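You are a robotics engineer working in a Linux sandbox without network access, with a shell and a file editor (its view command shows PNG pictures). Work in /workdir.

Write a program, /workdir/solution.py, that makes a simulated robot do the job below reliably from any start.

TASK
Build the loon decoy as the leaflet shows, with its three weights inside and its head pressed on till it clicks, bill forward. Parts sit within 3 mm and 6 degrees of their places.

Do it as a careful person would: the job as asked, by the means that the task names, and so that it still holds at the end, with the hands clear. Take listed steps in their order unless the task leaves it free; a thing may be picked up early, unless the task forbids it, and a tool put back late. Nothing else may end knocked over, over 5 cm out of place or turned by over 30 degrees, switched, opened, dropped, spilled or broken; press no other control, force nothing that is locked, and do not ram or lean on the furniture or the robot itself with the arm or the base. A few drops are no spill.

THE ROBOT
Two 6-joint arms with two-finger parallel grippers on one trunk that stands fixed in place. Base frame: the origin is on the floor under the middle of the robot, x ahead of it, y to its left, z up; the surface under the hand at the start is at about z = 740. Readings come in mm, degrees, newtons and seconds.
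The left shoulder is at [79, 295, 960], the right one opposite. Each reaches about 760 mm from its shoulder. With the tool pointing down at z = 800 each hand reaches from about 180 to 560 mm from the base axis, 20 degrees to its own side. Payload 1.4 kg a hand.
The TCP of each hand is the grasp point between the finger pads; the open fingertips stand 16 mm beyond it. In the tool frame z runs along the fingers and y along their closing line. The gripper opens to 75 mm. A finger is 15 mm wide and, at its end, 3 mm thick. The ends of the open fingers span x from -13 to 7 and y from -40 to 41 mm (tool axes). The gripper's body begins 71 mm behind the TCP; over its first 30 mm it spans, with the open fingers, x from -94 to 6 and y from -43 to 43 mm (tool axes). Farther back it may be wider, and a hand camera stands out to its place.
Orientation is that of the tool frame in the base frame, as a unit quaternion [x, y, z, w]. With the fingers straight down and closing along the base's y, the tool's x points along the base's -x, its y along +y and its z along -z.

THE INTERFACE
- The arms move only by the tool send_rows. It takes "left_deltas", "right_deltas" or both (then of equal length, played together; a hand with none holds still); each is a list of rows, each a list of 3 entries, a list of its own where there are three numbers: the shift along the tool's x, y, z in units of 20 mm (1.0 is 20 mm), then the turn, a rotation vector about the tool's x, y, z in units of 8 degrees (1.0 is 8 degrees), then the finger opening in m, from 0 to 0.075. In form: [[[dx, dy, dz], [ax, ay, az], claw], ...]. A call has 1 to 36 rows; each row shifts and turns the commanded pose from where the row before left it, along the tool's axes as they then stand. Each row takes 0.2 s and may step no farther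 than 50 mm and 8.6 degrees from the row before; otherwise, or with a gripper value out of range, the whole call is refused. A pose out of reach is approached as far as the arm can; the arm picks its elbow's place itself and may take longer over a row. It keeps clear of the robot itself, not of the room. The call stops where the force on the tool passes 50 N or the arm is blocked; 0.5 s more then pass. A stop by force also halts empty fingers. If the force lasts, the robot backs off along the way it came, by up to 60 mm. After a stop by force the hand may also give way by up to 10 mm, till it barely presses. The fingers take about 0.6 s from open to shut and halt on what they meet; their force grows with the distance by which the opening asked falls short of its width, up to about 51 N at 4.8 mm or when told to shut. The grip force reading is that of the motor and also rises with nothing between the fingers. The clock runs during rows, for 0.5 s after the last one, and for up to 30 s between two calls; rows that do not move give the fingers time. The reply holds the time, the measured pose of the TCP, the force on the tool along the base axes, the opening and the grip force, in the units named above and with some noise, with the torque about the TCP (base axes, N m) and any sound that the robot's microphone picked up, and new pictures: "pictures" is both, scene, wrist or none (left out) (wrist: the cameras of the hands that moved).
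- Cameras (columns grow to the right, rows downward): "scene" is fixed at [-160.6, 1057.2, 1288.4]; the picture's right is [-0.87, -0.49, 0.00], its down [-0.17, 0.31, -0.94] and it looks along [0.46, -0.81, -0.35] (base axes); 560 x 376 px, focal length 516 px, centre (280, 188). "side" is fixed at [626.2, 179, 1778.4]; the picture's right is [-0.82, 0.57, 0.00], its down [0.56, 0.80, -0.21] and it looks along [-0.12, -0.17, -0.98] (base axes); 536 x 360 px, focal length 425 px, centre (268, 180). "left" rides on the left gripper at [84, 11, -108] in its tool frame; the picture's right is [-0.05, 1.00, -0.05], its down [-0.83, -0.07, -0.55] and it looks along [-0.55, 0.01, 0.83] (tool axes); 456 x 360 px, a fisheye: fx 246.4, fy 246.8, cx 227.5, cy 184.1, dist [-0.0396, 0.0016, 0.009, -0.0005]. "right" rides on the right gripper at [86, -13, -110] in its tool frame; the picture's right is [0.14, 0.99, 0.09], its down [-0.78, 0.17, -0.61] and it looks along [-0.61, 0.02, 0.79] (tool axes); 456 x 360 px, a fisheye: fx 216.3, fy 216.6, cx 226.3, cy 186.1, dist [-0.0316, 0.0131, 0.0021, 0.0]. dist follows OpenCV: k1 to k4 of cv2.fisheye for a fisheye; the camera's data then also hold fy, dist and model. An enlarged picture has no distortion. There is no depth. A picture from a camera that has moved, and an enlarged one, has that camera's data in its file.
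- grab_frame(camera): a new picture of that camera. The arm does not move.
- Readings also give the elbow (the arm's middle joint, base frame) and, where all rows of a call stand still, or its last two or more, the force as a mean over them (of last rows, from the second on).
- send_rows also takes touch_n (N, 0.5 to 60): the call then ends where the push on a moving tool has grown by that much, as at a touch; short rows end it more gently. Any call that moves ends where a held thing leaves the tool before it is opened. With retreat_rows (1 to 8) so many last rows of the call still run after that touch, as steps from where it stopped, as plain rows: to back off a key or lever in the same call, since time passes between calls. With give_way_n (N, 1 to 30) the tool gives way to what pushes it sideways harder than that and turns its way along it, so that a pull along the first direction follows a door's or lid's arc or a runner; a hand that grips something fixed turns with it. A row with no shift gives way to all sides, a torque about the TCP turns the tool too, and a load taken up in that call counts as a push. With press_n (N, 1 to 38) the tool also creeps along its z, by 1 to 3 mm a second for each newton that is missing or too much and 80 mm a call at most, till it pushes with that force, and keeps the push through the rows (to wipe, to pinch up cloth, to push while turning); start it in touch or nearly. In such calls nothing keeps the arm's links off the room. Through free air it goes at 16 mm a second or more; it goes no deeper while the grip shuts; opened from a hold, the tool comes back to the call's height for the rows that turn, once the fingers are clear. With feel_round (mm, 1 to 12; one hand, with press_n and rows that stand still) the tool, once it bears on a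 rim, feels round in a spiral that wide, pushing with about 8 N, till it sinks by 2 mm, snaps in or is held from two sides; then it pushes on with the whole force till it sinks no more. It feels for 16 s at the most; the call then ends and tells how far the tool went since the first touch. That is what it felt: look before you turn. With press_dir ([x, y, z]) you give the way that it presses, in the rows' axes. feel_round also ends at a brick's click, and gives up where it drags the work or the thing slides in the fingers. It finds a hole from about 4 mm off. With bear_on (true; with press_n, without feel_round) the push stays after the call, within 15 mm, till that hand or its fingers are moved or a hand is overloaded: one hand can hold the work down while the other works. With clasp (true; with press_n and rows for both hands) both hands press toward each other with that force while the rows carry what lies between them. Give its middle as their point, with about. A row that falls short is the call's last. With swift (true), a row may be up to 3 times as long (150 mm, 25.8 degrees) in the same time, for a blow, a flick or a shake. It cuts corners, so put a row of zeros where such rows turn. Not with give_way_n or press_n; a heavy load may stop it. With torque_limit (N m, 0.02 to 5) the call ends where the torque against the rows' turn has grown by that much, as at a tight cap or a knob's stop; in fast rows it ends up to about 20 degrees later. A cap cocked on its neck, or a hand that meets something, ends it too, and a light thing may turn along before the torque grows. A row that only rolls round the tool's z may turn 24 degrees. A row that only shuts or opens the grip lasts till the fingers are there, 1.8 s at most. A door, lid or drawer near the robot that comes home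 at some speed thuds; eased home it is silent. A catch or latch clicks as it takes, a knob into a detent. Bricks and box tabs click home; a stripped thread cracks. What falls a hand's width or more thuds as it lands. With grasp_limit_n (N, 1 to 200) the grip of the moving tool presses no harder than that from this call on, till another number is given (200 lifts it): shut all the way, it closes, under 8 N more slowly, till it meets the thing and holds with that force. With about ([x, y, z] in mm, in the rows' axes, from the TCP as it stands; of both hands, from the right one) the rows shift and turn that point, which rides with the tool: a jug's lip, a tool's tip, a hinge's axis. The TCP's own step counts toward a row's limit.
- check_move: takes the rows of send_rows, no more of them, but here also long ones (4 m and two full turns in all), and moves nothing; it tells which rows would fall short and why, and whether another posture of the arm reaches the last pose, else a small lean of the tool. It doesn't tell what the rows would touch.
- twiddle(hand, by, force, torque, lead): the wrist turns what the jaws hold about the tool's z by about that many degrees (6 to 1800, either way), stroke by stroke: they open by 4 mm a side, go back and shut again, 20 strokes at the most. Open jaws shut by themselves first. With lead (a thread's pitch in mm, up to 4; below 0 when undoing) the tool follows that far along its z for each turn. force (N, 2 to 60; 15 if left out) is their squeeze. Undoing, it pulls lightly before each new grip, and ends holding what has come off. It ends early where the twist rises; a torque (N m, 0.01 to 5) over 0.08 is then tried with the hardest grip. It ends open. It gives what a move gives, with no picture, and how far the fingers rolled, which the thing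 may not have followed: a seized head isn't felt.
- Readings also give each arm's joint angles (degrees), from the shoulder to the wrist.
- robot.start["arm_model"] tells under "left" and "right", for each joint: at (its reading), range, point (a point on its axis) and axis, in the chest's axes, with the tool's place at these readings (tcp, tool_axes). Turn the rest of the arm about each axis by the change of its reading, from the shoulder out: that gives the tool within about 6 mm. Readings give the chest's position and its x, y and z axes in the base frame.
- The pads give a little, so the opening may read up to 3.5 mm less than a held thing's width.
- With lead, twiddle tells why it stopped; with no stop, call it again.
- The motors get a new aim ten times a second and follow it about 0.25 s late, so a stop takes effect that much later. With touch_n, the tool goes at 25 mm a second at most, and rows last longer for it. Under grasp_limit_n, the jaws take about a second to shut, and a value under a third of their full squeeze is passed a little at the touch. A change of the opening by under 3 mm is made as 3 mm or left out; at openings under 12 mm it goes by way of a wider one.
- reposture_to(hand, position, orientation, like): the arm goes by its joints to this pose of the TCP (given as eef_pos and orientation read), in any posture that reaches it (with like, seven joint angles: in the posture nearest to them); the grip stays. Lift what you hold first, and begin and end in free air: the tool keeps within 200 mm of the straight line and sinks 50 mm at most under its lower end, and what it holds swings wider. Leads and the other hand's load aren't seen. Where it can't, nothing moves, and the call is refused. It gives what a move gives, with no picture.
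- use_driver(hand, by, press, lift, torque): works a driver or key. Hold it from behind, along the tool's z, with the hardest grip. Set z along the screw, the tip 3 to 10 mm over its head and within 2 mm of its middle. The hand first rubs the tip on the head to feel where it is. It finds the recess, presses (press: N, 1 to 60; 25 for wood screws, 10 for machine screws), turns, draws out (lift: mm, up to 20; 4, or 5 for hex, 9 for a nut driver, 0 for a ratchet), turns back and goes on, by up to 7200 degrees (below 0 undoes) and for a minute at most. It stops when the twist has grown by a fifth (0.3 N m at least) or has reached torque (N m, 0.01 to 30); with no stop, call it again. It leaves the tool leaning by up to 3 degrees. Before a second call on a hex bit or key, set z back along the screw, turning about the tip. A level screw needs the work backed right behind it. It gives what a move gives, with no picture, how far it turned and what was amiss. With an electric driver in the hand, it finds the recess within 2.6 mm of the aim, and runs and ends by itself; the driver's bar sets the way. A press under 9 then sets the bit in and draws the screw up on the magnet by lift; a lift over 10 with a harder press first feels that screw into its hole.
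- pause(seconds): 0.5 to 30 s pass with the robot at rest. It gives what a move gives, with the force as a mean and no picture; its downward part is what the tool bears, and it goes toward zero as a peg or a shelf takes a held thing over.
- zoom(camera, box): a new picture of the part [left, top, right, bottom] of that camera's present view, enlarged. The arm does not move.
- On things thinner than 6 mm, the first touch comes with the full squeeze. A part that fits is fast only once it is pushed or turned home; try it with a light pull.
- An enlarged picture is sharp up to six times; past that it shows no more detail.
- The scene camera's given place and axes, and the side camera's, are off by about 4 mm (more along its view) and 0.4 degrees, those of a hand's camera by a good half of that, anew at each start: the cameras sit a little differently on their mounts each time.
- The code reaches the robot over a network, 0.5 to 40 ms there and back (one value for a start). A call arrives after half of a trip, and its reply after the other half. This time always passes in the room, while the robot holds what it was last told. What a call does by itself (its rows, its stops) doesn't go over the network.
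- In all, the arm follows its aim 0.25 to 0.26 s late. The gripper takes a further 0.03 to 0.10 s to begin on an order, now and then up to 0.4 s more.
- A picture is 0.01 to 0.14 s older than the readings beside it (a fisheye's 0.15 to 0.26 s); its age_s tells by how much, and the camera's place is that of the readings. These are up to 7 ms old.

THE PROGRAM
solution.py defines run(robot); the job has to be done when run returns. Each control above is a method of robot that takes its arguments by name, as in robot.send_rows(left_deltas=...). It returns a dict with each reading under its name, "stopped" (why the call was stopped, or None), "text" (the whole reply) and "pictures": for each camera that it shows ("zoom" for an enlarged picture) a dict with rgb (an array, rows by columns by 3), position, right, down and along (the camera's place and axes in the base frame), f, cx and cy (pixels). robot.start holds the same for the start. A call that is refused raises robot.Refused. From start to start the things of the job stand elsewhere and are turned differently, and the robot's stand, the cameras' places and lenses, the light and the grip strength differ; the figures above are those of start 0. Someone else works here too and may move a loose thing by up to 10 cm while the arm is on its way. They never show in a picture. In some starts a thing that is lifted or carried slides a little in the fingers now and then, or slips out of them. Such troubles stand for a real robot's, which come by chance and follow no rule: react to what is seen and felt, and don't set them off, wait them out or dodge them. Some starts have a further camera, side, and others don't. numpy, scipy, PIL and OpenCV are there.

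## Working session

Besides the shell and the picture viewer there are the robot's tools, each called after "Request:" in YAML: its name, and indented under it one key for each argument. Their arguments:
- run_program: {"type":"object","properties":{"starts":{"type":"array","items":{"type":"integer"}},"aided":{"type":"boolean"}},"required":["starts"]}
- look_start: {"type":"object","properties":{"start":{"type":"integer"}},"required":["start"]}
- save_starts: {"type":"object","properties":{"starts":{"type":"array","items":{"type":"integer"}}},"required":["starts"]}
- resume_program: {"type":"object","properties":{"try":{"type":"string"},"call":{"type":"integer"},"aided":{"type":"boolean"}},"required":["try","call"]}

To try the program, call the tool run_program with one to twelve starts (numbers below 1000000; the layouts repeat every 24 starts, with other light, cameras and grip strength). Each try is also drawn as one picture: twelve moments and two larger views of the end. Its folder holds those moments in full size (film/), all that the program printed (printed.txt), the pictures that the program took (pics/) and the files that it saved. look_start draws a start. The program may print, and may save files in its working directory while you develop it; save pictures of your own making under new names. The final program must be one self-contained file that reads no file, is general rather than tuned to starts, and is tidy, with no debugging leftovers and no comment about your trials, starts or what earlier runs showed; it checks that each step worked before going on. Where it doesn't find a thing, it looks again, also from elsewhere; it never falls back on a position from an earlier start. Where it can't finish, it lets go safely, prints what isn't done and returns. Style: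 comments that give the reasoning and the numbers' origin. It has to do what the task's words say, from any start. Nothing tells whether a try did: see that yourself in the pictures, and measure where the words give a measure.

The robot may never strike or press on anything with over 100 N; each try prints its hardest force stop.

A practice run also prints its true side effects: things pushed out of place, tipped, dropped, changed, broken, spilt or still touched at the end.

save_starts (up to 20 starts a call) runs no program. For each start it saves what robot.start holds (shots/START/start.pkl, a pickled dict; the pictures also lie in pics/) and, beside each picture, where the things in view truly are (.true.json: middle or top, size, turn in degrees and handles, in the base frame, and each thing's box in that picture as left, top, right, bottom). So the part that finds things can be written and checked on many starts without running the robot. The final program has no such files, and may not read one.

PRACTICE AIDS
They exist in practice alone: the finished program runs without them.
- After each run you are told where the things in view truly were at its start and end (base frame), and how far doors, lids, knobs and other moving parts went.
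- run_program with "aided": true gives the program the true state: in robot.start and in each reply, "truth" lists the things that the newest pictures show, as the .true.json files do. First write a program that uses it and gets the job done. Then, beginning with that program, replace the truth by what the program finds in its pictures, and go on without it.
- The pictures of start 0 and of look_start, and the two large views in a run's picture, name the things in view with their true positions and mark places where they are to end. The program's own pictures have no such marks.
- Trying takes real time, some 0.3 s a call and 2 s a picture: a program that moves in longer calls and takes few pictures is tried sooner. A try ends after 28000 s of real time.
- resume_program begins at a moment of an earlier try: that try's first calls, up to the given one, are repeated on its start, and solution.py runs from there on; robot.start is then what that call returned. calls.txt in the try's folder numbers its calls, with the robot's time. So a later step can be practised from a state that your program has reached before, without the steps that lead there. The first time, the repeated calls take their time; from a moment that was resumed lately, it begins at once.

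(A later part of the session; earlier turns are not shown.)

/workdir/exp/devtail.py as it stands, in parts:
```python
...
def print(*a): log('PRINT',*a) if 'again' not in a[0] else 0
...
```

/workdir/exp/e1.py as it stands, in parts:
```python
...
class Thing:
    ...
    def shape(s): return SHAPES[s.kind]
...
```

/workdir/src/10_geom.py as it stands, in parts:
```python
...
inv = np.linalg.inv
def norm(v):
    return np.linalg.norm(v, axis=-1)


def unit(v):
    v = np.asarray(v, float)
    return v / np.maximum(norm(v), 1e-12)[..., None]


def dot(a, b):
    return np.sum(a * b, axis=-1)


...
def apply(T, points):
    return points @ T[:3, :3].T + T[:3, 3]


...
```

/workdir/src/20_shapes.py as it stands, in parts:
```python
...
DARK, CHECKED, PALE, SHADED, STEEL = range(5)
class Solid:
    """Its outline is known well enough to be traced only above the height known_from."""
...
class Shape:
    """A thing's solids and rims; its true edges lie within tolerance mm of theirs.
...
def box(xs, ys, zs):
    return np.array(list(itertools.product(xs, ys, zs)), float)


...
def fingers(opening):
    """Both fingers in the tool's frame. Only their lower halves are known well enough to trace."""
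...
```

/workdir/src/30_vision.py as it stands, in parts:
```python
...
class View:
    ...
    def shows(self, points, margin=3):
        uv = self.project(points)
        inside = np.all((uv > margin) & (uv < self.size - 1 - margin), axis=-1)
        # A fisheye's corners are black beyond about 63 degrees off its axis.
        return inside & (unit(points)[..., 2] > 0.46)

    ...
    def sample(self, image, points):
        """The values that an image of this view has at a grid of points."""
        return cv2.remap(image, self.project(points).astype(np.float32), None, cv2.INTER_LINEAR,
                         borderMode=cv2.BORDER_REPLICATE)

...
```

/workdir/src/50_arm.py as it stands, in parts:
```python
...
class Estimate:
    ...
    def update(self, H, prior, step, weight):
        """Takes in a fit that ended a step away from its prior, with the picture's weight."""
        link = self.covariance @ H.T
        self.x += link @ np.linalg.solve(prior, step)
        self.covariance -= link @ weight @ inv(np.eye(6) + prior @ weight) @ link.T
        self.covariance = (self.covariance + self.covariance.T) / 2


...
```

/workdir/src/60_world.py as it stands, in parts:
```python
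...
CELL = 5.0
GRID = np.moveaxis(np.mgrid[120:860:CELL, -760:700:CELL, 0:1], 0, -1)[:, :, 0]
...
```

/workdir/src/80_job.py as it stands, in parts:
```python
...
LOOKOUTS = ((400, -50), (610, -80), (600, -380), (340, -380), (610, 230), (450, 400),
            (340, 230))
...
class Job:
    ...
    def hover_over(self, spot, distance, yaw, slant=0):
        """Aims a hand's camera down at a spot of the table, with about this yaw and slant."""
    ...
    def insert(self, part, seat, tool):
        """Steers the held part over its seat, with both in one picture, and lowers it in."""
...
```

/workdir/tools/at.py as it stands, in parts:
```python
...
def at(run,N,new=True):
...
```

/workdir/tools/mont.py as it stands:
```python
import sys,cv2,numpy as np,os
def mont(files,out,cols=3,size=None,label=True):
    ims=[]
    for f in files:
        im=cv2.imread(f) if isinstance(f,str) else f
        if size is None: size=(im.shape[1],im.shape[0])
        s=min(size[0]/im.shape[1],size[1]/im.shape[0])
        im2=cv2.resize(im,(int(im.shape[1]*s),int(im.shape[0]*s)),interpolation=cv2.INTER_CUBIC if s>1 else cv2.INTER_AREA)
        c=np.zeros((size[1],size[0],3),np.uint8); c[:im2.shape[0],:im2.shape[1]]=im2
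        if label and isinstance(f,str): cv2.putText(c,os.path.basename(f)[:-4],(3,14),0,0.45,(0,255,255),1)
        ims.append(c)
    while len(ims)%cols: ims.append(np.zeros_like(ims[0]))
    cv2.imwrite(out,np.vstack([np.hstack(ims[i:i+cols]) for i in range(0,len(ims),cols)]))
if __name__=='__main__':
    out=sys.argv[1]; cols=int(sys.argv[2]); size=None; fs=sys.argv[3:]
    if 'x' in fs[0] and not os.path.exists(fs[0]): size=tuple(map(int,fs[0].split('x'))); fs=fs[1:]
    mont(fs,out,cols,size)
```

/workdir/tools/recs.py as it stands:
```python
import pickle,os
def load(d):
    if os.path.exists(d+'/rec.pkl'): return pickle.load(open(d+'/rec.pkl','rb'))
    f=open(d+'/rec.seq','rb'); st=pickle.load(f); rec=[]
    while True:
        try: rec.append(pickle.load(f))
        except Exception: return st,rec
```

View /workdir/v/a215.jpg

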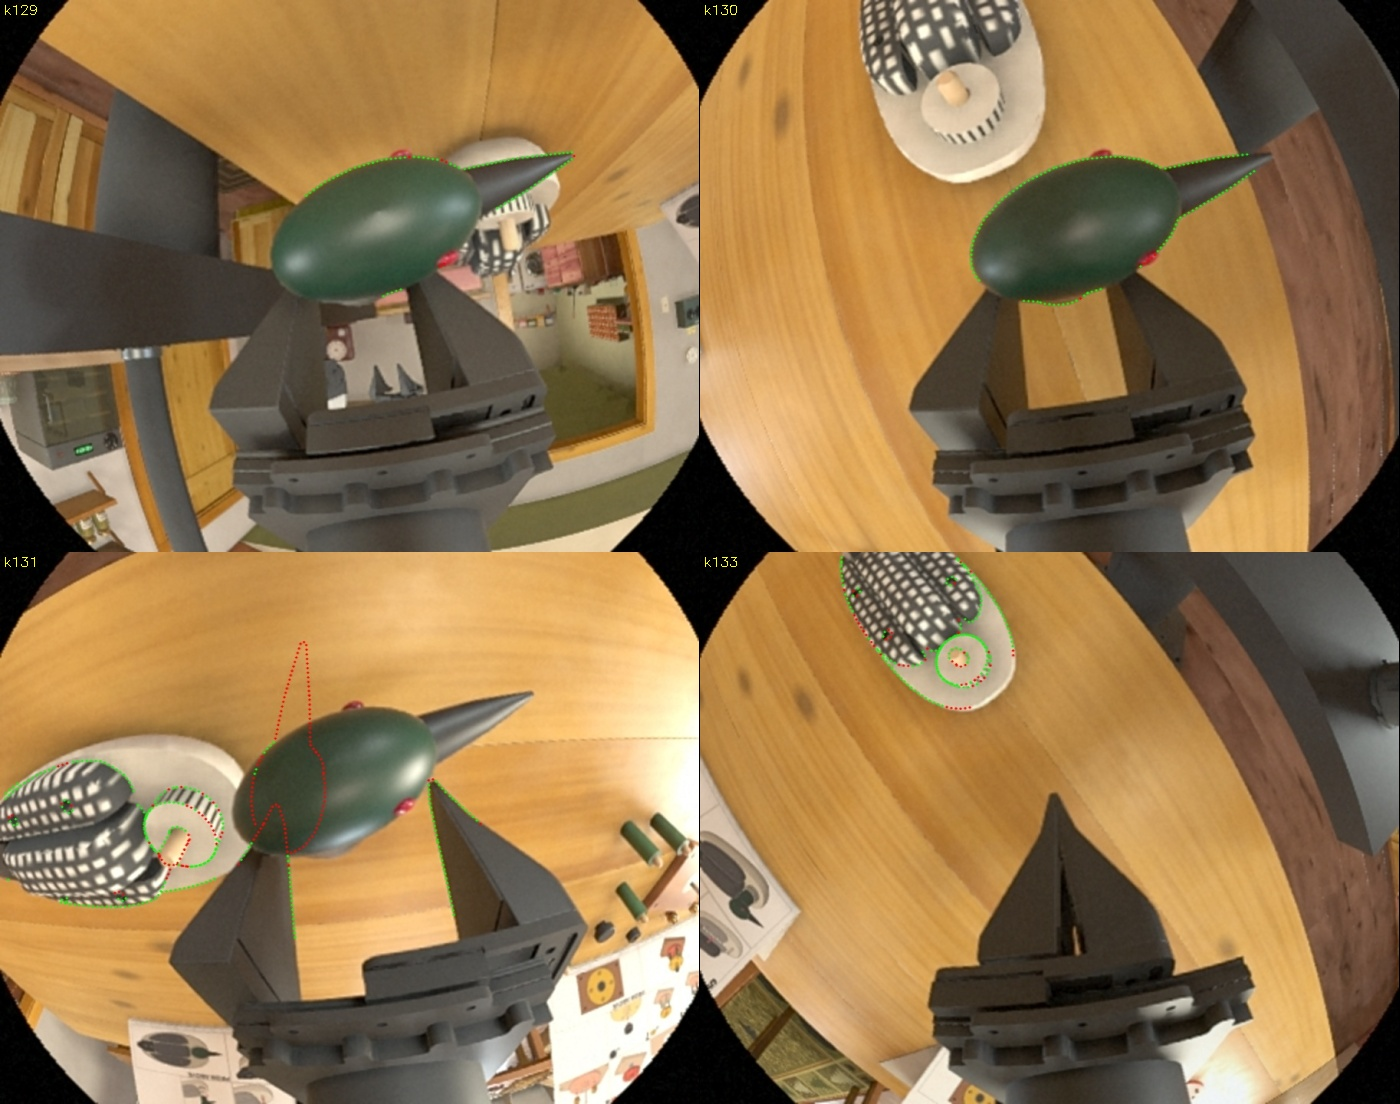

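```bash
cd /workdir && cat > tools/tr.py <<'E'
import sys; sys.path.insert(0,'/workdir/tools')
import recs, numpy as np, glob
st,rec=recs.load(glob.glob('/workdir/runs/'+sys.argv[1])[0]); name,s,a,b=sys.argv[2:6]
for i in range(int(a)-1,min(int(b),len(rec))):
    n,r,t=rec[i]
    if n=='zoom': continue
    h=[(np.int32(x['centre']).tolist(),x.get('yaw'),x.get('tilt')) for x in t or [] if name in x['name']]
    print(i+1,r[s+'_eef_pos'],r[s+'_grip_width'],r[s+'_grasp_force'],np.int32(r[s+'_wrist_force']),*h,*[l for l in r['text'].split('\n') if 'heard' in l])
E
python3 tools/tr.py 031_start216 head left 432 462;  awk '/ADVANCE head/{f=1} f' runs/031_start216/log.txt | grep -v "^      k" | head -24 | cut -c1-200; grep -n -A14 'def make_head' src/20_shapes.py
```

```text
432 [129.6, 559.5, 999.1] 51.0 0.1 [0 1 0] ([331, 2, 754], -12.0, 88)
433 [129.5, 559.5, 999.1] 51.0 0.2 [0 0 0] ([331, 2, 754], -12.0, 88)
434 [129.5, 559.5, 999.1] 51.0 0.0 [0 0 0] ([331, 2, 754], -12.0, 88)
435 [129.6, 559.5, 999.1] 51.0 0.0 [0 1 0] ([331, 2, 754], -12.0, 88)
436 [129.6, 559.5, 999.1] 51.0 0.0 [0 0 0] ([331, 2, 754], -12.0, 88)
437 [129.6, 559.5, 999.1] 51.0 0.1 [0 0 1] ([331, 2, 754], -12.0, 88)
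438 [129.6, 559.5, 999.1] 51.0 0.0 [0 0 0] ([331, 2, 754], -12.0, 88)
439 [129.6, 559.5, 999.1] 51.0 0.0 [0 0 0] ([331, 2, 754], -12.0, 88)
440 [129.6, 559.5, 999.1] 51.0 0.1 [0 0 0] ([331, 2, 754], -12.0, 88)
441 [129.6, 559.5, 999.1] 51.0 0.1 [0 0 0] ([330, 1, 816], -12.0, 88)
442 [129.6, 559.5, 999.1] 51.0 0.0 [0 0 1] ([331, 2, 816], -12.0, 88)
443 [129.6, 559.5, 999.1] 51.0 0.0 [0 0 0] ([332, 1, 838], -119.0, 7)
444 [129.6, 559.5, 999.1] 51.0 0.0 [0 0 0] ([329, 0, 837], -120.0, 6)
445 [129.6, 559.5, 999.1] 51.0 0.1 [0 1 0] ([329, 0, 837], -120.0, 6)
446 [129.6, 559.5, 999.1] 51.0 0.2 [0 0 0] ([331, 1, 797], -120.0, 6)
447 [129.6, 559.5, 999.1] 51.0 0.0 [1 0 0] ([331, 2, 776], -120.0, 6)
448 [129.6, 559.5, 999.1] 51.0 0.0 [0 0 0] ([330, 2, 776], -120.0, 5)
449 [129.6, 559.5, 999.1] 51.0 0.1 [0 0 0] ([330, 2, 776], -120.0, 5)
450 [129.6, 559.5, 999.1] 51.0 0.0 [0 0 0] ([330, 2, 776], -120.0, 5)
451 [129.6, 559.5, 999.1] 51.0 0.0 [0 0 0] ([332, 0, 775], -122.0, 0)
452 [129.6, 559.5, 999.1] 51.0 0.0 [0 0 0] ([332, 0, 775], -122.0, 0)
453 [129.6, 559.5, 999.1] 51.0 0.0 [0 0 0] ([332, 0, 775], -122.0, 0)
454 [129.6, 559.5, 999.1] 51.0 0.1 [0 0 0] ([332, 0, 775], -122.0, 0)
455 [129.6, 559.5, 999.1] 51.0 0.1 [0 0 0] ([332, 0, 775], -122.0, 0)
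456 [129.6, 559.5, 999.1] 51.0 0.0 [0 0 0] ([332, 0, 775], -122.0, 0)
457 [129.6, 559.5, 999.1] 51.0 0.1 [ 0  0 -1] ([332, 0, 775], -122.0, 0)
458 [311.9, -26.4, 832.4] 64.2 0.1 [-2  3  0] ([250, -6, 754], -89.0, 88)
459 [312.9, -27.7, 832.4] 64.2 0.0 [-1  2  0] ([250, -6, 754], -89.0, 88)
460 [312.9, -27.7, 832.4] 64.2 0.0 [-3  2  0] ([250, -6, 754], -89.0, 88)
462 [313.6, -29.6, 868.0] 64.2 0.1 [ 0  0 -1] ([250, -6, 754], -89.0, 88)
ADVANCE head [c404 cpu61]
  pick right [ 660. -229.  760.] yaw -126 tilt 88 | tool [ 647. -220.  773.] yaw -40 tilt 28 roll 6 pad [ 0.  0. 11.] slack 17 [c404 cpu65]
    reach True [ 0.4 -0.2  1.3] F [-6.3, -2.0, 0.4]
    width 35.5
  set_down [367.  32. 761.] yaw -12 tilt 88 | tool [366.  18. 775.] yaw 73 tilt 28 [c426 cpu66]
    reach True [ 0.5 -0.3  1.1] in hull [ -33.  -122.3   20.4] F [0.4, -0.1, 4.4]
ADVANCE head [c431 cpu66]
  pick right [368.  32. 761.] yaw -12 tilt 88 | tool [364.  14. 768.] yaw 78 tilt 48 roll -0 pad [ 0.  0. 11.] slack 48 [c431 cpu71]
    reach True [-0.2  0.2 -0.5] F [-1.5, 0.2, 0.9]
    width 37.6
  set_down [315. -28. 743.] yaw -120 tilt 5 | tool [319. -32. 760.] yaw -41 tilt 35 [c445 cpu72]
    reach True [-0.6  1.2  1.8] in hull [  12.9 -186.3    2.6] F [2.0, 1.0, 1.7]
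ADVANCE head [c454 cpu72]
  pick left [313. -26. 741.] yaw -120 tilt 0 | tool [314. -25. 767.] yaw -120 tilt 5 roll 0 pad [ 0.  0. 16.] slack 46 [c454 cpu72]
    LOSE head
  SETBACK the head isn't where it was [c461 cpu73]
ADVANCE head [c462 cpu73]
  look_over [313.1 -26.1 740.9] 340 0 True [c462 cpu73]
    FOUND head [213. -38. 761.] yaw -90 tilt 87
  shove left [213. -38. 761.] yaw -90 tilt 87 -> [214. -29. 761.] yaw -84 tilt 87 | tool [264. -76. 764.] yaw -90 tilt 0 [ 4.  22.7  0. ] [c468 cpu89]
    reach True [-0.1  0.7 -0.6] F [-0.2, 0.1, 1.0]
    reach True [ 0.5 -0.2 -0.3] F [1.7, -3.2, -0.9]
    LOSE head
ADVANCE head [c479 cpu89]
148:def make_head():
149-    a = np.radians(np.arange(-80, 81, 16))
150-    skull = lathe(zip(np.cos(a), np.sin(a)), n=20)[:, ::-1] * [33.4, 19, 19.7] + [-8.9, 0, 50.2]
151-    bill = lathe([(9.1, -34), (5.9, -60), (1.1, -86.7)], n=12)[:, ::-1] + [0, 0, 47.9]
152-    neck = lathe([(19.1, 0), (19.1, 20.3), (15.3, 48)], n=32)
153-    return Shape([Solid(p, DARK) for p in (neck, skull, bill)], [Rim(circle(6.5, 0), SHADED, -Z)])
154-
155-
156-SHAPES = {
157-    "hull": make_hull(), "wing+": make_wing(1), "wing-": make_wing(-1), "back": make_back(),
158-    "tail": make_tail(), "head": make_head(),
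159-    "weight": Shape([Solid(lathe([(8.5, 0), (11, 2.5), (11, 24.3), (8.5, 27)]), STEEL)],
160-                    [Rim(circle(8.5, 27), STEEL), Rim(circle(8.5, 0), STEEL, -Z)]),
161-    "collar": Shape([Solid(lathe([(22.6, 0), (22.6, 16)], n=36), STEEL)],
162-                    [Rim(circle(22.6, 16, n=36), PALE), Rim(circle(6.45, 16), SHADED)]),
```

```bash
cd /workdir && python3 tools/tr.py 031_start215 head left 470 482; awk '/ADVANCE head/{f=1} f' runs/031_start217/log.txt | grep -v "^      k" | head -34 | cut -c1-200
```

```text
470 [298.7, 158.0, 808.6] 64.2 0.0 [0 0 0] ([334, 168, 761], 166.0, 88)
471 [296.5, 159.6, 800.4] 64.2 0.0 [0 0 2] ([334, 168, 761], 166.0, 88)
472 [297.2, 159.0, 799.9] 64.2 0.1 [-2 -1  1] ([334, 168, 761], 166.0, 88)
473 [297.3, 158.9, 800.8] 64.2 0.0 [1 0 0] ([334, 168, 761], 166.0, 88)
474 [297.6, 159.4, 775.6] 64.2 0.1 [0 0 0] ([334, 168, 761], 166.0, 88)
475 [297.5, 159.8, 773.3] 64.2 0.0 [-1  0  1] ([334, 168, 761], 166.0, 88)
476 [297.6, 160.0, 772.1] 37.6 53.4 [1 0 0] ([334, 168, 761], 165.0, 88)
477 [296.6, 160.6, 835.6] 37.4 51.9 [ 0  0 -1] ([333, 170, 823], 167.0, 88)
478 [296.6, 160.6, 835.6] 37.4 52.2 [ 0  0 -1] ([333, 170, 823], 167.0, 88)
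479 [328.7, 149.7, 841.5] 37.3 51.6 [0 0 0] ([293, 160, 847], -27.0, 22)
480 [365.1, 148.6, 831.4] 37.3 51.7 [-2  0  1] ([332, 141, 849], 0.0, 6)
481 [364.6, 152.2, 828.7] 37.3 52.0 [-1  0  0] ([331, 143, 847], 0.0, 6)
482 [364.6, 152.2, 828.7] 37.3 51.6 [0 0 1] ([331, 143, 847], 0.0, 6)
ADVANCE head [c368 cpu53]
  pick right [ 538. -405.  763.] yaw -0 tilt 89 | tool [ 538. -415.  773.] yaw 89 tilt 2 roll -1 pad [ 0.  0. 11.] slack 22 [c368 cpu58]
    reach True [-0.2 -0.2  1.2] F [0.1, -0.7, 1.1]
    width 35.5
  put_back [c383 cpu59]
    reach True [-0.8 -0.2  1.2] in hull [ 58.4 333.5  22.6] F [-2.5, 1.3, 0.6]
    LOSE head
ADVANCE head [c389 cpu59]
  look_over [ 536.4 -405.5  763.9] 340 0 True [c389 cpu59]
    FOUND head [ 536. -401.  764.] yaw 1 tilt 87
  pick right [ 536. -401.  764.] yaw 1 tilt 87 | tool [ 536. -412.  774.] yaw -89 tilt 3 roll -1 pad [ 0.  0. 11.] slack 27 [c394 cpu66]
    reach True [-1.1  0.7  0.6] F [1.7, -0.9, 0.8]
    width 37.4
  set_down [313. -16. 764.] yaw -162 tilt 88 | tool [311.  -7. 772.] yaw 107 tilt 2 [c410 cpu67]
    reach True [0.5 0.5 1.4] in hull [ -18.2 -109.    20.5] F [1.1, 3.1, 6.0]
ADVANCE head [c415 cpu67]
  pick left [314. -15. 764.] yaw -162 tilt 88 | tool [308.   2. 771.] yaw -72 tilt 48 roll -0 pad [ 0.  0. 11.] slack 32 [c415 cpu72]
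    reach True [-0.2 -1.   0.4] F [-0.6, 0.3, 1.9]
  put_back [c429 cpu73]
    reach True [ 2.8 -3.5  3.6] in hull [ -16.  -100.5   24. ] F [0.0, -0.5, 4.9]
    LOSE head
  SETBACK the head isn't properly in the fingers [c439 cpu73]
ADVANCE head [c440 cpu73]
  look_over [306.  -11.4 755.6] 340 0 True [c440 cpu73]
    FOUND head [312. -13. 764.] yaw -151 tilt 88
  pick left [312. -13. 764.] yaw -151 tilt 88 | tool [304.   3. 771.] yaw -62 tilt 48 roll -0 pad [ 0.  0. 11.] slack 29 [c445 cpu82]
    reach True [-0.2 -0.3  1.2] F [0.5, 0.1, 1.1]
    width 35.9
  set_down [328.  15. 745.] yaw -30 tilt 5 | tool [334.  21. 763.] yaw 41 tilt 35 [c459 cpu83]
    reach True [-0.6  0.5  1.4] in hull [ -47.9 -124.5    2.4] F [-1.4, 1.7, 1.6]
ADVANCE head [c465 cpu83]
  pick right [326.  13. 744.] yaw -29 tilt 0 | tool [327.  13. 770.] yaw 151 tilt 5 roll 0 pad [ 0.  0. 16.] slack 22 [c465 cpu83]
    reach True [-0.1  0.6  0.4] F [0.2, 0.4, 0.9]
    width 37.7
```

```bash
cd /workdir && python3 tools/tr.py 031_start215 head left 492 499; cat > tools/stick.py <<'E'
# parts that moved with open fingers after a release
import glob,sys,numpy as np
sys.path.insert(0,'/workdir/tools'); import recs
from collections import Counter
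C=Counter()
for d in sorted(sum((glob.glob('/workdir/runs/'+a) for a in sys.argv[1:]),[])):
    try: st,rec=recs.load(d)
    except: continue
    rec=[(i,r,t) for i,(n,r,t) in enumerate(rec) if n!='zoom']
    for s in ('left','right'):
        for j in range(1,len(rec)-4):
            r0,r1=rec[j-1][1],rec[j][1]
            if r0[s+'_grasp_force']>12 and r0[s+'_grip_width']>15 and r1[s+'_grip_width']>r0[s+'_grip_width']+2 and rec[j-1][2]:
                x=min(rec[j-1][2],key=lambda x:np.linalg.norm(np.subtract(x['centre'],r0[s+'_eef_pos'])))
                n=x['name'].split()[-1]; C[n]+=1; o=[]
                for k in range(4):
                    y=[y for y in rec[j+k][2] or [] if y['name']==x['name']]
                    if y: o.append(min((np.subtract(q['centre'],x['centre']) for q in y),key=np.linalg.norm).astype(int).tolist())
                if o and max(v[2] for v in o)>6 : print(d[-12:],rec[j][0]+1,n,r0[s+'_grip_width'],r1[s+'_grip_width'],o)
print(C)
E
python3 tools/stick.py '02*' '03*'
```

```text
492 [364.1, 142.5, 841.1] 64.3 0.1 [0 0 0] ([339, 161, 842], -77.0, 41)
494 [362.5, 143.0, 876.7] 64.3 0.1 [ 0  0 -1] ([290, 128, 800], -105.0, 162) heard: thud
495 [383.4, 174.4, 956.3] 64.3 0.0 [0 0 0] ([288, 594, 21], 114.0, 88) heard: thud, thud, thud
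496 [382.0, 173.2, 958.1] 64.3 0.1 [3 0 0] ([288, 594, 21], 114.0, 88)
497 [382.0, 173.0, 958.6] 0.0 40.6 [1 0 0] ([288, 594, 21], 114.0, 88)
498 [382.0, 173.0, 958.6] 0.0 40.6 [1 0 1] ([288, 594, 21], 114.0, 88)
499 [365.2, 180.0, 1014.4] 0.0 40.8 [-1  1  0] ([288, 594, 21], 114.0, 88)
/022_start10 294 back 42.9 47.7 [[0, 0, 0], [-1, 0, 0], [0, 0, 64], [0, 0, 64]]
/022_start10 370 head 40.0 45.1 [[0, 0, 0], [0, 0, 0], [-2, 2, 62], [-2, 2, 62]]
s/022_start3 436 tail 39.4 44.5 [[1, 0, -1], [0, 0, -1], [-5, -1, 57], [-5, -1, 57]]
s/022_start5 71 wing 32.7 37.6 [[0, 0, -1], [-1, 0, 0], [-3, 0, 58], [-3, 0, 58]]
s/022_start5 357 tail 39.4 44.5 [[0, 0, 0], [0, 0, 0], [1, 0, 60], [1, 0, 59]]
s/022_start6 297 back 42.5 47.5 [[0, 0, 0], [2, 1, 0], [0, 1, 58], [0, 1, 58]]
/023_start16 346 back 43.5 48.4 [[-2, -2, -4], [0, -2, -3], [-6, -2, 56], [-6, -2, 55]]
/023_start17 248 tail 41.8 46.9 [[0, 0, 0], [-1, 0, 0], [-2, 0, 59], [-2, 0, 59]]
/023_start17 314 back 43.2 48.3 [[0, 0, 0], [0, 0, 0], [2, -1, 60], [2, -1, 60]]
/024_start21 141 wing 34.1 38.9 [[0, 0, 0], [0, 0, 0], [0, 0, 59], [0, 0, 59]]
/025_start21 137 wing 34.1 38.9 [[0, 0, 0], [0, 0, 0], [0, 0, 59], [1, -1, 60]]
/025_start21 346 tail 39.8 44.9 [[0, 0, 0], [0, -1, 2], [-3, 1, 61], [-3, 1, 61]]
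s/025_start5 78 wing 32.9 37.9 [[1, 0, -1], [0, 0, 0], [1, 0, 62], [1, 0, 62]]
s/026_start4 96 wing 32.8 37.5 [[0, 0, 0], [0, 0, 0], [1, 0, 60], [1, 0, 61]]
s/027_start0 116 wing 32.6 37.6 [[0, 0, 0], [0, 0, 0], [1, 0, 62], [1, 0, 62]]
s/027_start0 139 wing 32.7 37.7 [[0, 0, 0], [0, 0, 0], [0, 0, 61], [0, 0, 62]]
s/027_start2 115 wing 32.6 37.6 [[0, 0, 0], [0, 0, 0], [-2, 0, 62], [-2, 0, 62]]
s/027_start2 197 wing 32.6 37.6 [[0, 0, 0], [0, 0, 0], [0, 1, 62], [0, 1, 61]]
s/027_start2 258 wing 32.6 37.6 [[0, -1, 0], [0, 0, 0], [-1, 0, 61], [-1, 0, 61]]
s/027_start2 281 wing 33.0 38.1 [[0, 0, 0], [0, 0, 0], [0, 1, 60], [0, 1, 60]]
s/027_start4 99 wing 33.0 38.1 [[0, 0, -2], [0, -1, -1], [-2, 0, 57], [-1, 0, 58]]
s/028_start2 321 tail 39.4 44.2 [[0, 0, 0], [0, 0, 0], [-2, 0, 62], [-1, 1, 63]]
s/028_start6 350 back 42.0 47.0 [[0, 0, 0], [0, 1, 0], [-2, 0, 59], [-2, 0, 59]]
s/028_start6 380 back 42.5 47.5 [[-1, 0, -2], [0, 0, -1], [0, -1, 59], [1, 0, 61]]
s/028_start8 120 wing 32.8 37.7 [[0, 0, 0], [0, -1, 2], [0, -1, 62], [0, -1, 63]]
s/028_start8 550 back 45.4 50.4 [[2, 0, -2], [1, -1, -1], [2, -1, 59], [2, -1, 60]]
030_start203 267 tail 39.3 44.3 [[0, 0, 0], [1, 0, 0], [-1, -1, 62], [-2, -1, 61]]
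030_start208 382 back 43.8 48.8 [[0, 0, 0], [0, 0, 1], [-3, 0, 67], [-3, 0, 67]]
031_start210 339 tail 42.0 47.0 [[0, 0, 0], [0, 0, 0], [-1, 0, 59], [-1, 0, 59]]
031_start213 340 tail 39.9 45.0 [[0, 0, 0], [-1, 0, 0], [-5, 2, 57], [-5, 2, 57]]
031_start214 287 tail 39.8 44.8 [[1, 0, -4], [1, 0, -4], [-1, 0, 59], [-1, 0, 59]]
031_start215 485 head 37.3 61.3 [[11, -4, -1], [11, -4, -1], [19, 31, 12], [19, 31, 67]]
031_start218 327 tail 40.2 45.2 [[1, 0, 0], [1, 0, 0], [0, 1, 61], [0, 1, 61]]
031_start219 315 tail 40.0 45.0 [[0, 0, 0], [0, 0, 0], [-6, -1, 58], [-5, -1, 58]]
Counter({'wing': 242, 'weight': 163, 'head': 108, 'tail': 80, 'collar': 76, 'back': 72})
```

```bash
cd /workdir && cat > exp/stuck1.py <<'E'
import numpy as np
from scipy.spatial.transform import Rotation as Ro
def run(robot):
    S=dict(r=robot.start)
    def go(tag,d=(0,0,0),w=0.0,n=3,a=(0,0,0),**k):
        R=Ro.from_quat(S['r']['left_orientation']).as_matrix()
        rows=[[(R.T@np.array(d,float)/20/n).tolist(),(R.T@np.array(a,float)/8/n).tolist(),w/1000]]*n
        r=S['r']=robot.send_rows(left_deltas=rows,**k)
        print(tag,r['left_eef_pos'],r['left_grip_width'],r['left_grasp_force'],np.int32(r['left_wrist_force']),[(x['centre'],x['yaw'],x['tilt']) for x in r.get('truth',[]) if 'head' in x['name']])
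    go('light',grasp_limit_n=4,n=6)
    go('o41',w=41); go('o45',w=45); go('o50',w=50); go('o61',w=61)
    go('shut light',n=12)
    go('o61',w=61)
    go('shut',n=5,grasp_limit_n=200)
    go('o61',w=61)
    for i in range(4): go('down',(0,0,-4),w=61)
    go('up',(0,0,16),w=61)
    go('o75',w=75)
    go('o50',w=50)
E
cp exp/stuck1.py solution.py
```

```text
(no output)
```

Request:
resume_program:
  try: "031_start215"
  call: 484
  aided: true

```text
start 215: the program ran to its end; ended at 735 s after 16 calls; force stops 0; side effects: the hand isn't clear of loon head; picture: runs/032_start215/film.png
truly, at the start (base frame, mm): decoy hull middle [378.0, -51.0, 786.0], turned -92.0 degrees; decoy wing middle [730.0, 198.0, 760.0], turned -96.0 degrees; decoy wing middle [556.0, 221.0, 760.0], turned -78.0 degrees; ballast weight middle [710.0, -158.0, 761.0], turned 100.0 degrees; ballast weight middle [550.0, -409.0, 761.0], turned -32.0 degrees; ballast weight middle [516.0, -281.0, 761.0], turned -29.0 degrees; decoy back middle [530.0, -3.0, 770.0], turned -105.0 degrees; decoy tail middle [661.0, 18.0, 760.0], turned 168.0 degrees; striped collar middle [469.0, -253.0, 756.0], turned 132.0 degrees; decoy head middle [669.0, -345.0, 761.0], turned 134.0 degrees; reel rung middle [488.0, 414.0, 778.0], turned -97.0 degrees; reel rung middle [487.0, 464.0, 778.0], turned -94.0 degrees; reel rung middle [588.0, 452.0, 778.0], turned -67.0 degrees; reel rung middle [642.0, 354.0, 778.0], turned -52.0 degrees; reel knob middle [662.0, 449.0, 758.0], turned -132.0 degrees; reel wall plate middle [622.0, 622.0, 811.0], turned -112.0 degrees
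truly, at the end (base frame, mm): decoy hull middle [378.0, -51.0, 786.0], turned -92.0 degrees; decoy wing middle [417.0, -68.0, 800.0], turned -91.0 degrees; decoy wing middle [339.0, -66.0, 800.0], turned -92.0 degrees; ballast weight middle [379.0, -16.0, 789.0], turned -101.0 degrees; ballast weight middle [378.0, -54.0, 789.0], turned -38.0 degrees; ballast weight middle [377.0, -92.0, 789.0], turned 102.0 degrees; decoy back middle [377.0, -54.0, 810.0], turned -91.0 degrees; decoy tail middle [374.0, -164.0, 800.0], turned -92.0 degrees; striped collar middle [380.0, 44.0, 796.0], turned -34.0 degrees; decoy head middle [333.0, 144.0, 782.0], turned 5.0 degrees; reel rung middle [488.0, 414.0, 778.0], turned -97.0 degrees; reel rung middle [487.0, 464.0, 778.0], turned -94.0 degrees; reel rung middle [642.0, 354.0, 778.0], turned -52.0 degrees; reel rung middle [588.0, 452.0, 778.0], turned -67.0 degrees; reel knob middle [662.0, 449.0, 758.0], turned -132.0 degrees
light [365.0, 152.7, 764.8] 37.8 7.5 [-1  0  3] [([332.0, 144.0, 783.0], 1.0, 6)]
o41 [365.1, 152.7, 764.8] 40.6 0.0 [0 0 1] [([333.0, 143.0, 782.0], 2.0, 5)]
o45 [365.1, 152.7, 764.8] 44.6 0.0 [-1  0  1] [([335.0, 143.0, 782.0], 2.0, 5)]
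o50 [365.1, 152.7, 764.8] 49.8 0.0 [0 0 1] [([337.0, 142.0, 782.0], 2.0, 5)]
o61 [365.2, 152.7, 764.8] 60.6 0.1 [-1  0  0] [([343.0, 141.0, 782.0], 2.0, 5)]
shut light [365.3, 152.6, 764.8] 37.8 4.3 [0 0 1] [([332.0, 143.0, 782.0], 2.0, 5)]
o61 [365.4, 152.6, 764.8] 60.8 0.0 [-1  0  1] [([324.0, 146.0, 782.0], 6.0, 0)]
shut [365.4, 152.6, 764.8] 37.9 52.9 [-1  0  0] [([333.0, 144.0, 782.0], 5.0, 0)]
o61 [365.4, 152.6, 764.8] 61.0 0.1 [-1  0  1] [([333.0, 144.0, 782.0], 5.0, 0)]
down [364.7, 152.1, 762.3] 61.0 0.1 [0 1 3] [([333.0, 144.0, 782.0], 5.0, 0)]
down [364.5, 151.9, 761.4] 61.0 0.0 [-1  4  7] [([333.0, 144.0, 782.0], 5.0, 0)]
down [364.4, 151.8, 760.8] 61.0 0.0 [ 0  7 13] [([333.0, 144.0, 782.0], 5.0, 0)]
down [364.0, 151.9, 759.8] 61.0 0.2 [ 1 14 19] [([333.0, 144.0, 782.0], 5.0, 0)]
up [364.8, 152.5, 764.2] 61.0 0.0 [ 1  0 -1] [([333.0, 144.0, 782.0], 5.0, 0)]
o75 [364.6, 152.0, 764.4] 74.9 0.0 [0 0 0] [([333.0, 144.0, 782.0], 5.0, 0)]
o50 [364.8, 152.2, 764.3] 49.9 0.1 [1 0 0] [([333.0, 144.0, 782.0], 5.0, 0)]
```

```bash
cd /workdir && awk '/ADVANCE head/{f=1} f' runs/030_start201/log.txt | grep -v "^      k" | head -24 | cut -c1-170; awk '/head slipped/{f=1} f' runs/030_start201/log.txt | grep -E "look_over|^      k" | awk '/look_over/{print; n=0; next} n==0{print $1; n=1}' | paste - - | cut -c1-90; cat tools/at.py
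```

```text
ADVANCE head [c497 cpu70]
  pick right [ 274. -497.  762.] yaw -95 tilt 86 | tool [ 256. -496.  769.] yaw -18 tilt 47 roll 11 pad [ 0.  0. 11.] slack 21 [c497 cpu75]
    reach True [-0.1  0.9  0.7] F [-0.1, 0.1, 1.3]
    width 36.4
    ! heard: thud | stopped in row 4 (right hand): the held thing left the tool
    LOSE head
  SETBACK the head slipped out of the fingers [c515 cpu76]
ADVANCE head [c516 cpu76]
  look_over [298.5 -33.4 827.2] 340 0 True [c516 cpu76]
  look_over [298.5 -33.4 827.2] 400 90 True [c520 cpu77]
  look_over [298.5 -33.4 827.2] 330 -90 True [c524 cpu79]
  look_over (400, -50) 350 -70 True [c528 cpu81]
  look_over (610, -80) 350 -70 True [c533 cpu84]
  look_over (600, -380) 350 -70 True [c537 cpu86]
  look_over (340, -380) 350 -70 True [c542 cpu89]
  look_over (610, 230) 350 -70 True [c546 cpu91]
  look_over (450, 400) 350 -70 True [c554 cpu94]
  look_over (340, 230) 350 -70 True [c560 cpu98]
  look_over (400, -50) 330 70 True [c564 cpu101]
  look_over (610, -80) 330 70 True [c568 cpu103]
  look_over (600, -380) 330 70 True [c572 cpu106]
  look_over (340, -380) 330 70 True [c581 cpu110]
  look_over (610, 230) 330 70 True [c586 cpu113]
  look_over (450, 400) 330 70 True [c593 cpu116]
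  look_over [298.5 -33.4 827.2] 340 0 True [c516 cpu76]	  look_over [298.5 -33.4 827.2] 40
  look_over [298.5 -33.4 827.2] 330 -90 True [c524 cpu79]	  look_over (400, -50) 350 -70 T
k136	  look_over (610, -80) 350 -70 True [c533 cpu84]
  look_over (600, -380) 350 -70 True [c537 cpu86]	k139
  look_over (340, -380) 350 -70 True [c542 cpu89]	  look_over (610, 230) 350 -70 True [c54
k142	  look_over (450, 400) 350 -70 True [c554 cpu94]
k144	  look_over (340, 230) 350 -70 True [c560 cpu98]
  look_over (400, -50) 330 70 True [c564 cpu101]	k147
  look_over (610, -80) 330 70 True [c568 cpu103]	k148
  look_over (600, -380) 330 70 True [c572 cpu106]	k150
  look_over (340, -380) 330 70 True [c581 cpu110]	k153
  look_over (610, 230) 330 70 True [c586 cpu113]	  look_over (450, 400) 330 70 True [c593 
k156	  look_over (340, 230) 330 70 True [c599 cpu120]
# at(run,N): state of a recorded run after N calls, with its objects rebound to the present sources
import sys,os,pickle,glob,numpy as np
np.set_printoptions(precision=1,suppress=True,linewidth=200)
class Stop(BaseException): pass
def at(run,N,new=True):
    d=sorted(glob.glob(f'/workdir/runs/*{run}'))[-1]
    G={}; src=open(d+'/solution.py').read()
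    if '\nINJ=dict' in src: exec(src.replace("open('log.txt','w')","open('/dev/null','w')"),G); G['run']=G['_run']; G['_flush']=lambda:G['_S'].update(view=None,fits=[])
    else: exec(src.split('# ---- dev instr')[0],G)
    st,rec=__import__('recs').load(d); c=[0]; jobs=[]
    class R:
        start=st; Refused=StopIteration
        def __getattr__(s,n):
            def f(**k):
                if c[0]>=N: raise Stop
                m,r,t=rec[c[0]]; c[0]+=1; assert m==n,(c,m,n); return r
            return f
    init=G['Job'].__init__
    def i2(s,*a): jobs.append(s); init(s,*a)
    G['Job'].__init__=i2; G['print']=lambda *a:0
    try: G['run'](R())
    except Stop: pass
    job=jobs[0]; del G['print']
    if new:
        exec(''.join(open(f).read() for f in sorted(glob.glob('/workdir/src/[1-9]*.py'))),G)
        w=job.world; kinds={k.name:k for k,_ in G['STEPS']}; kinds['hull']=G['HULL']; kinds['dowel']=G['DOWEL']
        for o in [job,w,w.table,w.estimate,w.fingertips]+w.things+w.arms+[a.chain for a in w.arms]+[v for _,_,v in w.overviews]: o.__class__=G[type(o).__name__]
        for t in w.things:
            t.kind=kinds[t.kind.name]
            if t is not w.decoy: t.shape=t.kind.shape
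    return job,G,rec
def truth(rec,N):
    out={}
    for n,r,t in rec[:N]:
        for x in t or []: out[x['name'],tuple(x['centre'])]=x
    return out
```

```bash
cd /workdir && python3 tools/tr.py 030_start201 head right 512 517; python3 tools/tr.py 030_start201 hull right 515 515; python3 tools/mont.py v/a201.jpg 2 600x474 runs/030_start201/k13{3,4,5}.jpg runs/030_start201/k145.jpg
```

```text
512 [248.1, -503.5, 848.1] 36.4 56.1 [ 1  0 -1] ([243, -453, 821], -94.0, 88)
513 [249.2, -503.8, 915.8] 36.4 56.2 [ 0  0 -1] ([243, -454, 888], -94.0, 88)
514 [301.5, -16.8, 905.5] 36.4 56.0 [ 0  0 -1] ([297, 10, 918], -90.0, 7)
515 [300.9, -19.1, 847.5] 0.0 42.2 [-2 -1  2] ([175, 92, 758], 31.0, 88) heard: thud
516 [301.2, -19.4, 872.2] 0.0 42.9 [ 1  1 -1] ([175, 92, 758], 31.0, 88)
517 [323.2, -30.3, 965.7] 0.0 42.8 [-2  0 -1] ([175, 92, 758], 31.0, 88)
515 [300.9, -19.1, 847.5] 0.0 42.2 [-2 -1  2] ([481, -214, 783], -168.0, 0) heard: thud
```

View /workdir/v/a201.jpg

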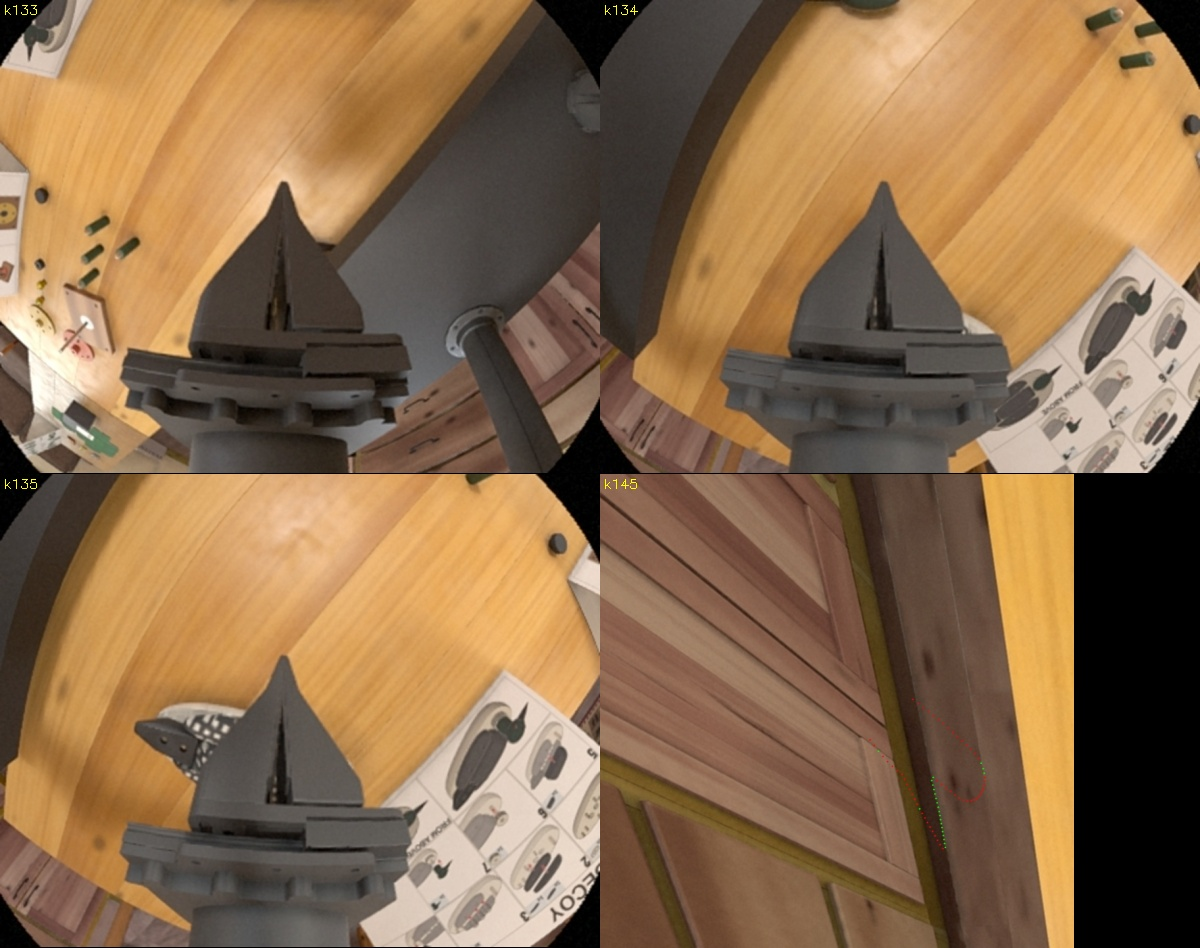

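```bash
cd /workdir && cat > tools/slips2.py <<'E'
import glob,sys,numpy as np
sys.path.insert(0,'/workdir/tools'); import recs
for d in sorted(sum((glob.glob('/workdir/runs/'+a) for a in sys.argv[1:]),[])):
    try: st,rec=recs.load(d)
    except: continue
    rec=[(i,r,t) for i,(n,r,t) in enumerate(rec) if n!='zoom']
    for s in ('left','right'):
        g=None
        for j,(i,r,t) in enumerate(rec):
            hold=r[s+'_grasp_force']>12 and r[s+'_grip_width']>15
            if hold and g is None and t: g=(r,min(t,key=lambda x:np.linalg.norm(np.subtract(x['centre'],r[s+'_eef_pos']))),j)
            if not hold:
                if g and r[s+'_grip_width']<15:
                    x=g[1]; rest=[y['centre'] for _,_,tt in rec[:j-1] for y in tt or [] if y['name']==x['name']]
                    L=[y for _,_,tt in rec[j+2:j+40] for y in tt or [] if y['name']==x['name'] and min(np.linalg.norm(np.subtract(y['centre'],c)) for c in rest)>2]
                    y=L[min(1,len(L)-1)] if L else None; h=[y for _,_,tt in rec[:j] for y in tt or [] if 'hull' in y['name']][-1]; p=np.array(r[s+'_eef_pos'])
                    print(d[-12:],i+1,x['name'].split()[-1],'calls',j-g[2],'h',int(p[2]-h['foot_top_z'][0]),'to hull',int(np.linalg.norm((p-h['centre'])[:2])),y and ('flew',int(np.linalg.norm((p-y['centre'])[:2])),'foot',y['foot_top_z'][0]-h['foot_top_z'][0],'tilt',y['tilt']))
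                g=None
E
python3 tools/slips2.py '02*' '03*'
```

```text
s/020_start3 55 wing calls 3 h 107 to hull 177 ('flew', 97, 'foot', -4.0, 'tilt', 168)
s/022_start3 130 weight calls 1 h 99 to hull 177 ('flew', 84, 'foot', -4.0, 'tilt', 90)
s/022_start3 230 weight calls 3 h 78 to hull 181 ('flew', 56, 'foot', -4.0, 'tilt', 90)
s/022_start5 159 weight calls 4 h 144 to hull 127 ('flew', 111, 'foot', -3.0, 'tilt', 90)
s/022_start5 598 head calls 3 h 107 to hull 163 ('flew', 76, 'foot', -19.0, 'tilt', 88)
s/022_start7 244 weight calls 1 h 94 to hull 219 ('flew', 34, 'foot', -3.0, 'tilt', 90)
/024_start21 92 wing calls 1 h 82 to hull 183 ('flew', 5, 'foot', 62.0, 'tilt', 0)
/024_start21 193 weight calls 1 h 92 to hull 117 ('flew', 90, 'foot', -3.0, 'tilt', 90)
s/024_start5 85 wing calls 1 h 85 to hull 284 ('flew', 39, 'foot', 0.0, 'tilt', 90)
/025_start21 167 wing calls 1 h 74 to hull 178 ('flew', 6, 'foot', 0.0, 'tilt', 0)
s/025_start3 180 weight calls 4 h 128 to hull 206 ('flew', 171, 'foot', -3.0, 'tilt', 90)
s/028_start2 163 wing calls 1 h 81 to hull 319 ('flew', 25, 'foot', 0.0, 'tilt', 0)
s/028_start2 180 wing calls 1 h 85 to hull 335 ('flew', 29, 'foot', -1.0, 'tilt', 90)
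s/029_start8 419 wing calls 3 h 121 to hull 424 ('flew', 36, 'foot', -5.0, 'tilt', 168)
s/029_start8 435 wing calls 1 h 74 to hull 398 ('flew', 13, 'foot', -5.0, 'tilt', 168)
s/029_start8 220 wing calls 1 h 73 to hull 258 ('flew', 14, 'foot', -1.0, 'tilt', 90)
030_start201 356 back calls 1 h 82 to hull 165 ('flew', 22, 'foot', 0.0, 'tilt', 90)
030_start201 331 back calls 3 h 144 to hull 15 ('flew', 155, 'foot', 0.0, 'tilt', 90)
030_start201 515 head calls 5 h 102 to hull 265 ('flew', 167, 'foot', -20.0, 'tilt', 88)
030_start203 374 head calls 1 h 96 to hull 439 ('flew', 56, 'foot', -19.0, 'tilt', 88)
030_start208 247 weight calls 1 h 94 to hull 398 ('flew', 131, 'foot', -4.0, 'tilt', 90)
031_start210 134 wing calls 3 h 100 to hull 235 ('flew', 28, 'foot', 0.0, 'tilt', 0)
031_start210 524 head calls 4 h 59 to hull 276 ('flew', 29, 'foot', -19.0, 'tilt', 88)
031_start218 332 tail calls 4 h 126 to hull 169 ('flew', 29, 'foot', 0.0, 'tilt', 0)
031_start218 492 head calls 1 h 82 to hull 407 ('flew', 41, 'foot', -20.0, 'tilt', 88)
```

```bash
cd /workdir && cat > /tmp/cov.py <<'E'
import sys; sys.path.insert(0,'/workdir/tools')
from at import *
import cv2
job,G,rec=at('030_start201',516)
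globals().update({k:v for k,v in G.items() if k[0]!='_'})
pickle.dump(0,open('/tmp/x.pkl','wb'))
w=job.world; views={a:next(v for b,_,v in w.overviews if b is a) for a in w.arms if any(b is a for b,_,_ in w.overviews)}
def cover(spot,dist,yaw):
    got=[]
    job.use=lambda arm:setattr(job,'arm',arm); job.travel=lambda arm,T:got.append((arm,T))
    for a in w.arms: a.grip=lambda *a:0
    job.hover_over(spot,dist,yaw)
    if not got: print('unreachable',spot,dist,yaw); return np.zeros(GRID.shape[:2])
    arm,T=got[0]; eye=inv(T@arm.camera); v=views[arm]
    pts=apply(eye@w.table.pose,GRID+15*Z); body=Shape([Solid(box((-94,30),(-50,50),(-100,-62)),DARK)])
    ok=v.shows(pts)&(v.sample(v.cover([(fingers(0),inv(arm.camera)),(Shape([Solid(box((-200,168),(-443,443),(807,868)),DARK)]),eye)]),pts)==0)&(dot(unit(pts),eye[:3,2])<-.6)
    return ndimage.distance_transform_edt(np.pad(ok,((8,0),(0,0)),'edge'))[8:]*CELL>40
out=[]
sets=[[(s,410,0) for s in LOOKOUTS],[(s,d,y) for d,y in ((350,-70),(330,70)) for s in LOOKOUTS],[(s,350,0) for s in ((230,0),(230,-250),(260,-520),(500,-560),(230,250),(250,480))]]
for S in sets:
    c=sum(cover(*l) for l in S); im=cv2.applyColorMap(np.uint8(np.minimum(c,4)*60),cv2.COLORMAP_VIRIDIS); im[(np.arange(len(im))*5+120)%100==0,::4]=255; im[::4,(np.arange(im.shape[1])*5-760)%200==0]=255
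    out.append(cv2.resize(im[::-1,::-1],None,fx=2,fy=2,interpolation=0)); out.append(np.zeros((6,out[-1].shape[1],3),np.uint8)+255)
cv2.imwrite('/workdir/v/cov.png',np.vstack(out))
E
OMP_NUM_THREADS=1 python3 /tmp/cov.py; sed -n 1,75p src/30_vision.py
```

```text
# ---------------------------------------------------------------------------
# Fitting a shape to a picture. Poses here are in the camera's frame.
# ---------------------------------------------------------------------------
BORDER = 64  # pixels of padding round a map of slopes


class View:
    """A picture with its camera."""

    def __init__(self, picture):
        self.picture = picture
        self.rgb = cv2.GaussianBlur(np.asarray(picture["rgb"], np.float32), (0, 0), 0.7)
        self.size = np.array(self.rgb.shape[1::-1])
        axes = np.array([picture["right"], picture["down"], picture["along"]]).T
        self.pose = pose(rot(rotvec(axes)), picture["position"])
        self.f = np.array([picture["f"], picture.get("fy", picture["f"])])
        self.middle = np.array([picture["cx"], picture["cy"]])
        self.dist = picture["dist"] if picture.get("model") == "fisheye" else None

    def project(self, points):
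        """Pixel indices (column, row) of points in the camera's frame."""
        if self.dist is None:
            return points[..., :2] / np.maximum(points[..., 2:], 1) * self.f + self.middle
        angle = np.arctan2(norm(points[..., :2]), points[..., 2])
        bent = angle * np.polyval(np.r_[self.dist[::-1], 1], angle ** 2)
        return unit(points[..., :2]) * bent[..., None] * self.f + self.middle - 0.5

    def shows(self, points, margin=3):
        uv = self.project(points)
        inside = np.all((uv > margin) & (uv < self.size - 1 - margin), axis=-1)
        # A fisheye's corners are black beyond about 63 degrees off its axis.
        return inside & (unit(points)[..., 2] > 0.46)

    def scale(self, point):
        """Pixels per mm at a point in the camera's frame."""
        return self.f[0] / (max(point[2], 1) if self.dist is None else norm(point))

    def sample(self, image, points):
        """The values that an image of this view has at a grid of points."""
        return cv2.remap(image, self.project(points).astype(np.float32), None, cv2.INTER_LINEAR,
                         borderMode=cv2.BORDER_REPLICATE)

    def cover(self, others):
        """A mask of the pixels that shapes hide, given as (shape, pose), and of the corners."""
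        rim = self.project(circle(1.9, 1, n=72))
        mask = cv2.fillPoly(np.ones(self.size[::-1], np.uint8), [rim.astype(np.int32)], 0)
        for shape, T in others:
            for solid in shape.solids:
                loop = apply(T, solid.points[solid.outline(inv(T)[:3, 3])])
                loop = np.linspace(loop, np.roll(loop, -1, 0), 12, axis=1).reshape(-1, 3)
                if unit(loop)[:, 2].min() > -0.8 and loop[:, 2].max() > 0:
                    cv2.fillPoly(mask, [np.rint(self.project(loop)).astype(np.int32)], 1)
        return cv2.dilate(mask, np.ones((7, 7), np.uint8))

    def without(self, others):
        """This view with those shapes painted over in the colours round them."""
        rgb = cv2.inpaint(np.uint8(self.picture["rgb"]), self.cover(others), 3, cv2.INPAINT_TELEA)
        return View(dict(self.picture, rgb=rgb))

    def pattern(self):
        """The fine pattern of light and dark, which a change of lighting leaves much the same."""
        light = np.log(self.rgb.sum(-1) + 24)
        return light - cv2.GaussianBlur(light, (0, 0), 5)

    @functools.lru_cache(2)  # these maps are large
    def slopes(self, shrink, spots):
        """Relative colour gradients of the shrunk picture, as it is and without its light spots."""
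        small = cv2.resize(self.rgb, None, fx=shrink, fy=shrink, interpolation=cv2.INTER_AREA)
        disc = cv2.getStructuringElement(cv2.MORPH_ELLIPSE, (spots, spots))
        both = []
        for image in (small, cv2.morphologyEx(small, cv2.MORPH_OPEN, disc)):
            image = cv2.GaussianBlur(image, (0, 0), 0.8)
            level = 3.2 * (cv2.dilate(image, np.ones((5, 5), np.uint8)) + 12)
            both.append(np.stack([cv2.Sobel(image, -1, *d) / level for d in ((1, 0), (0, 1))], 2))
```

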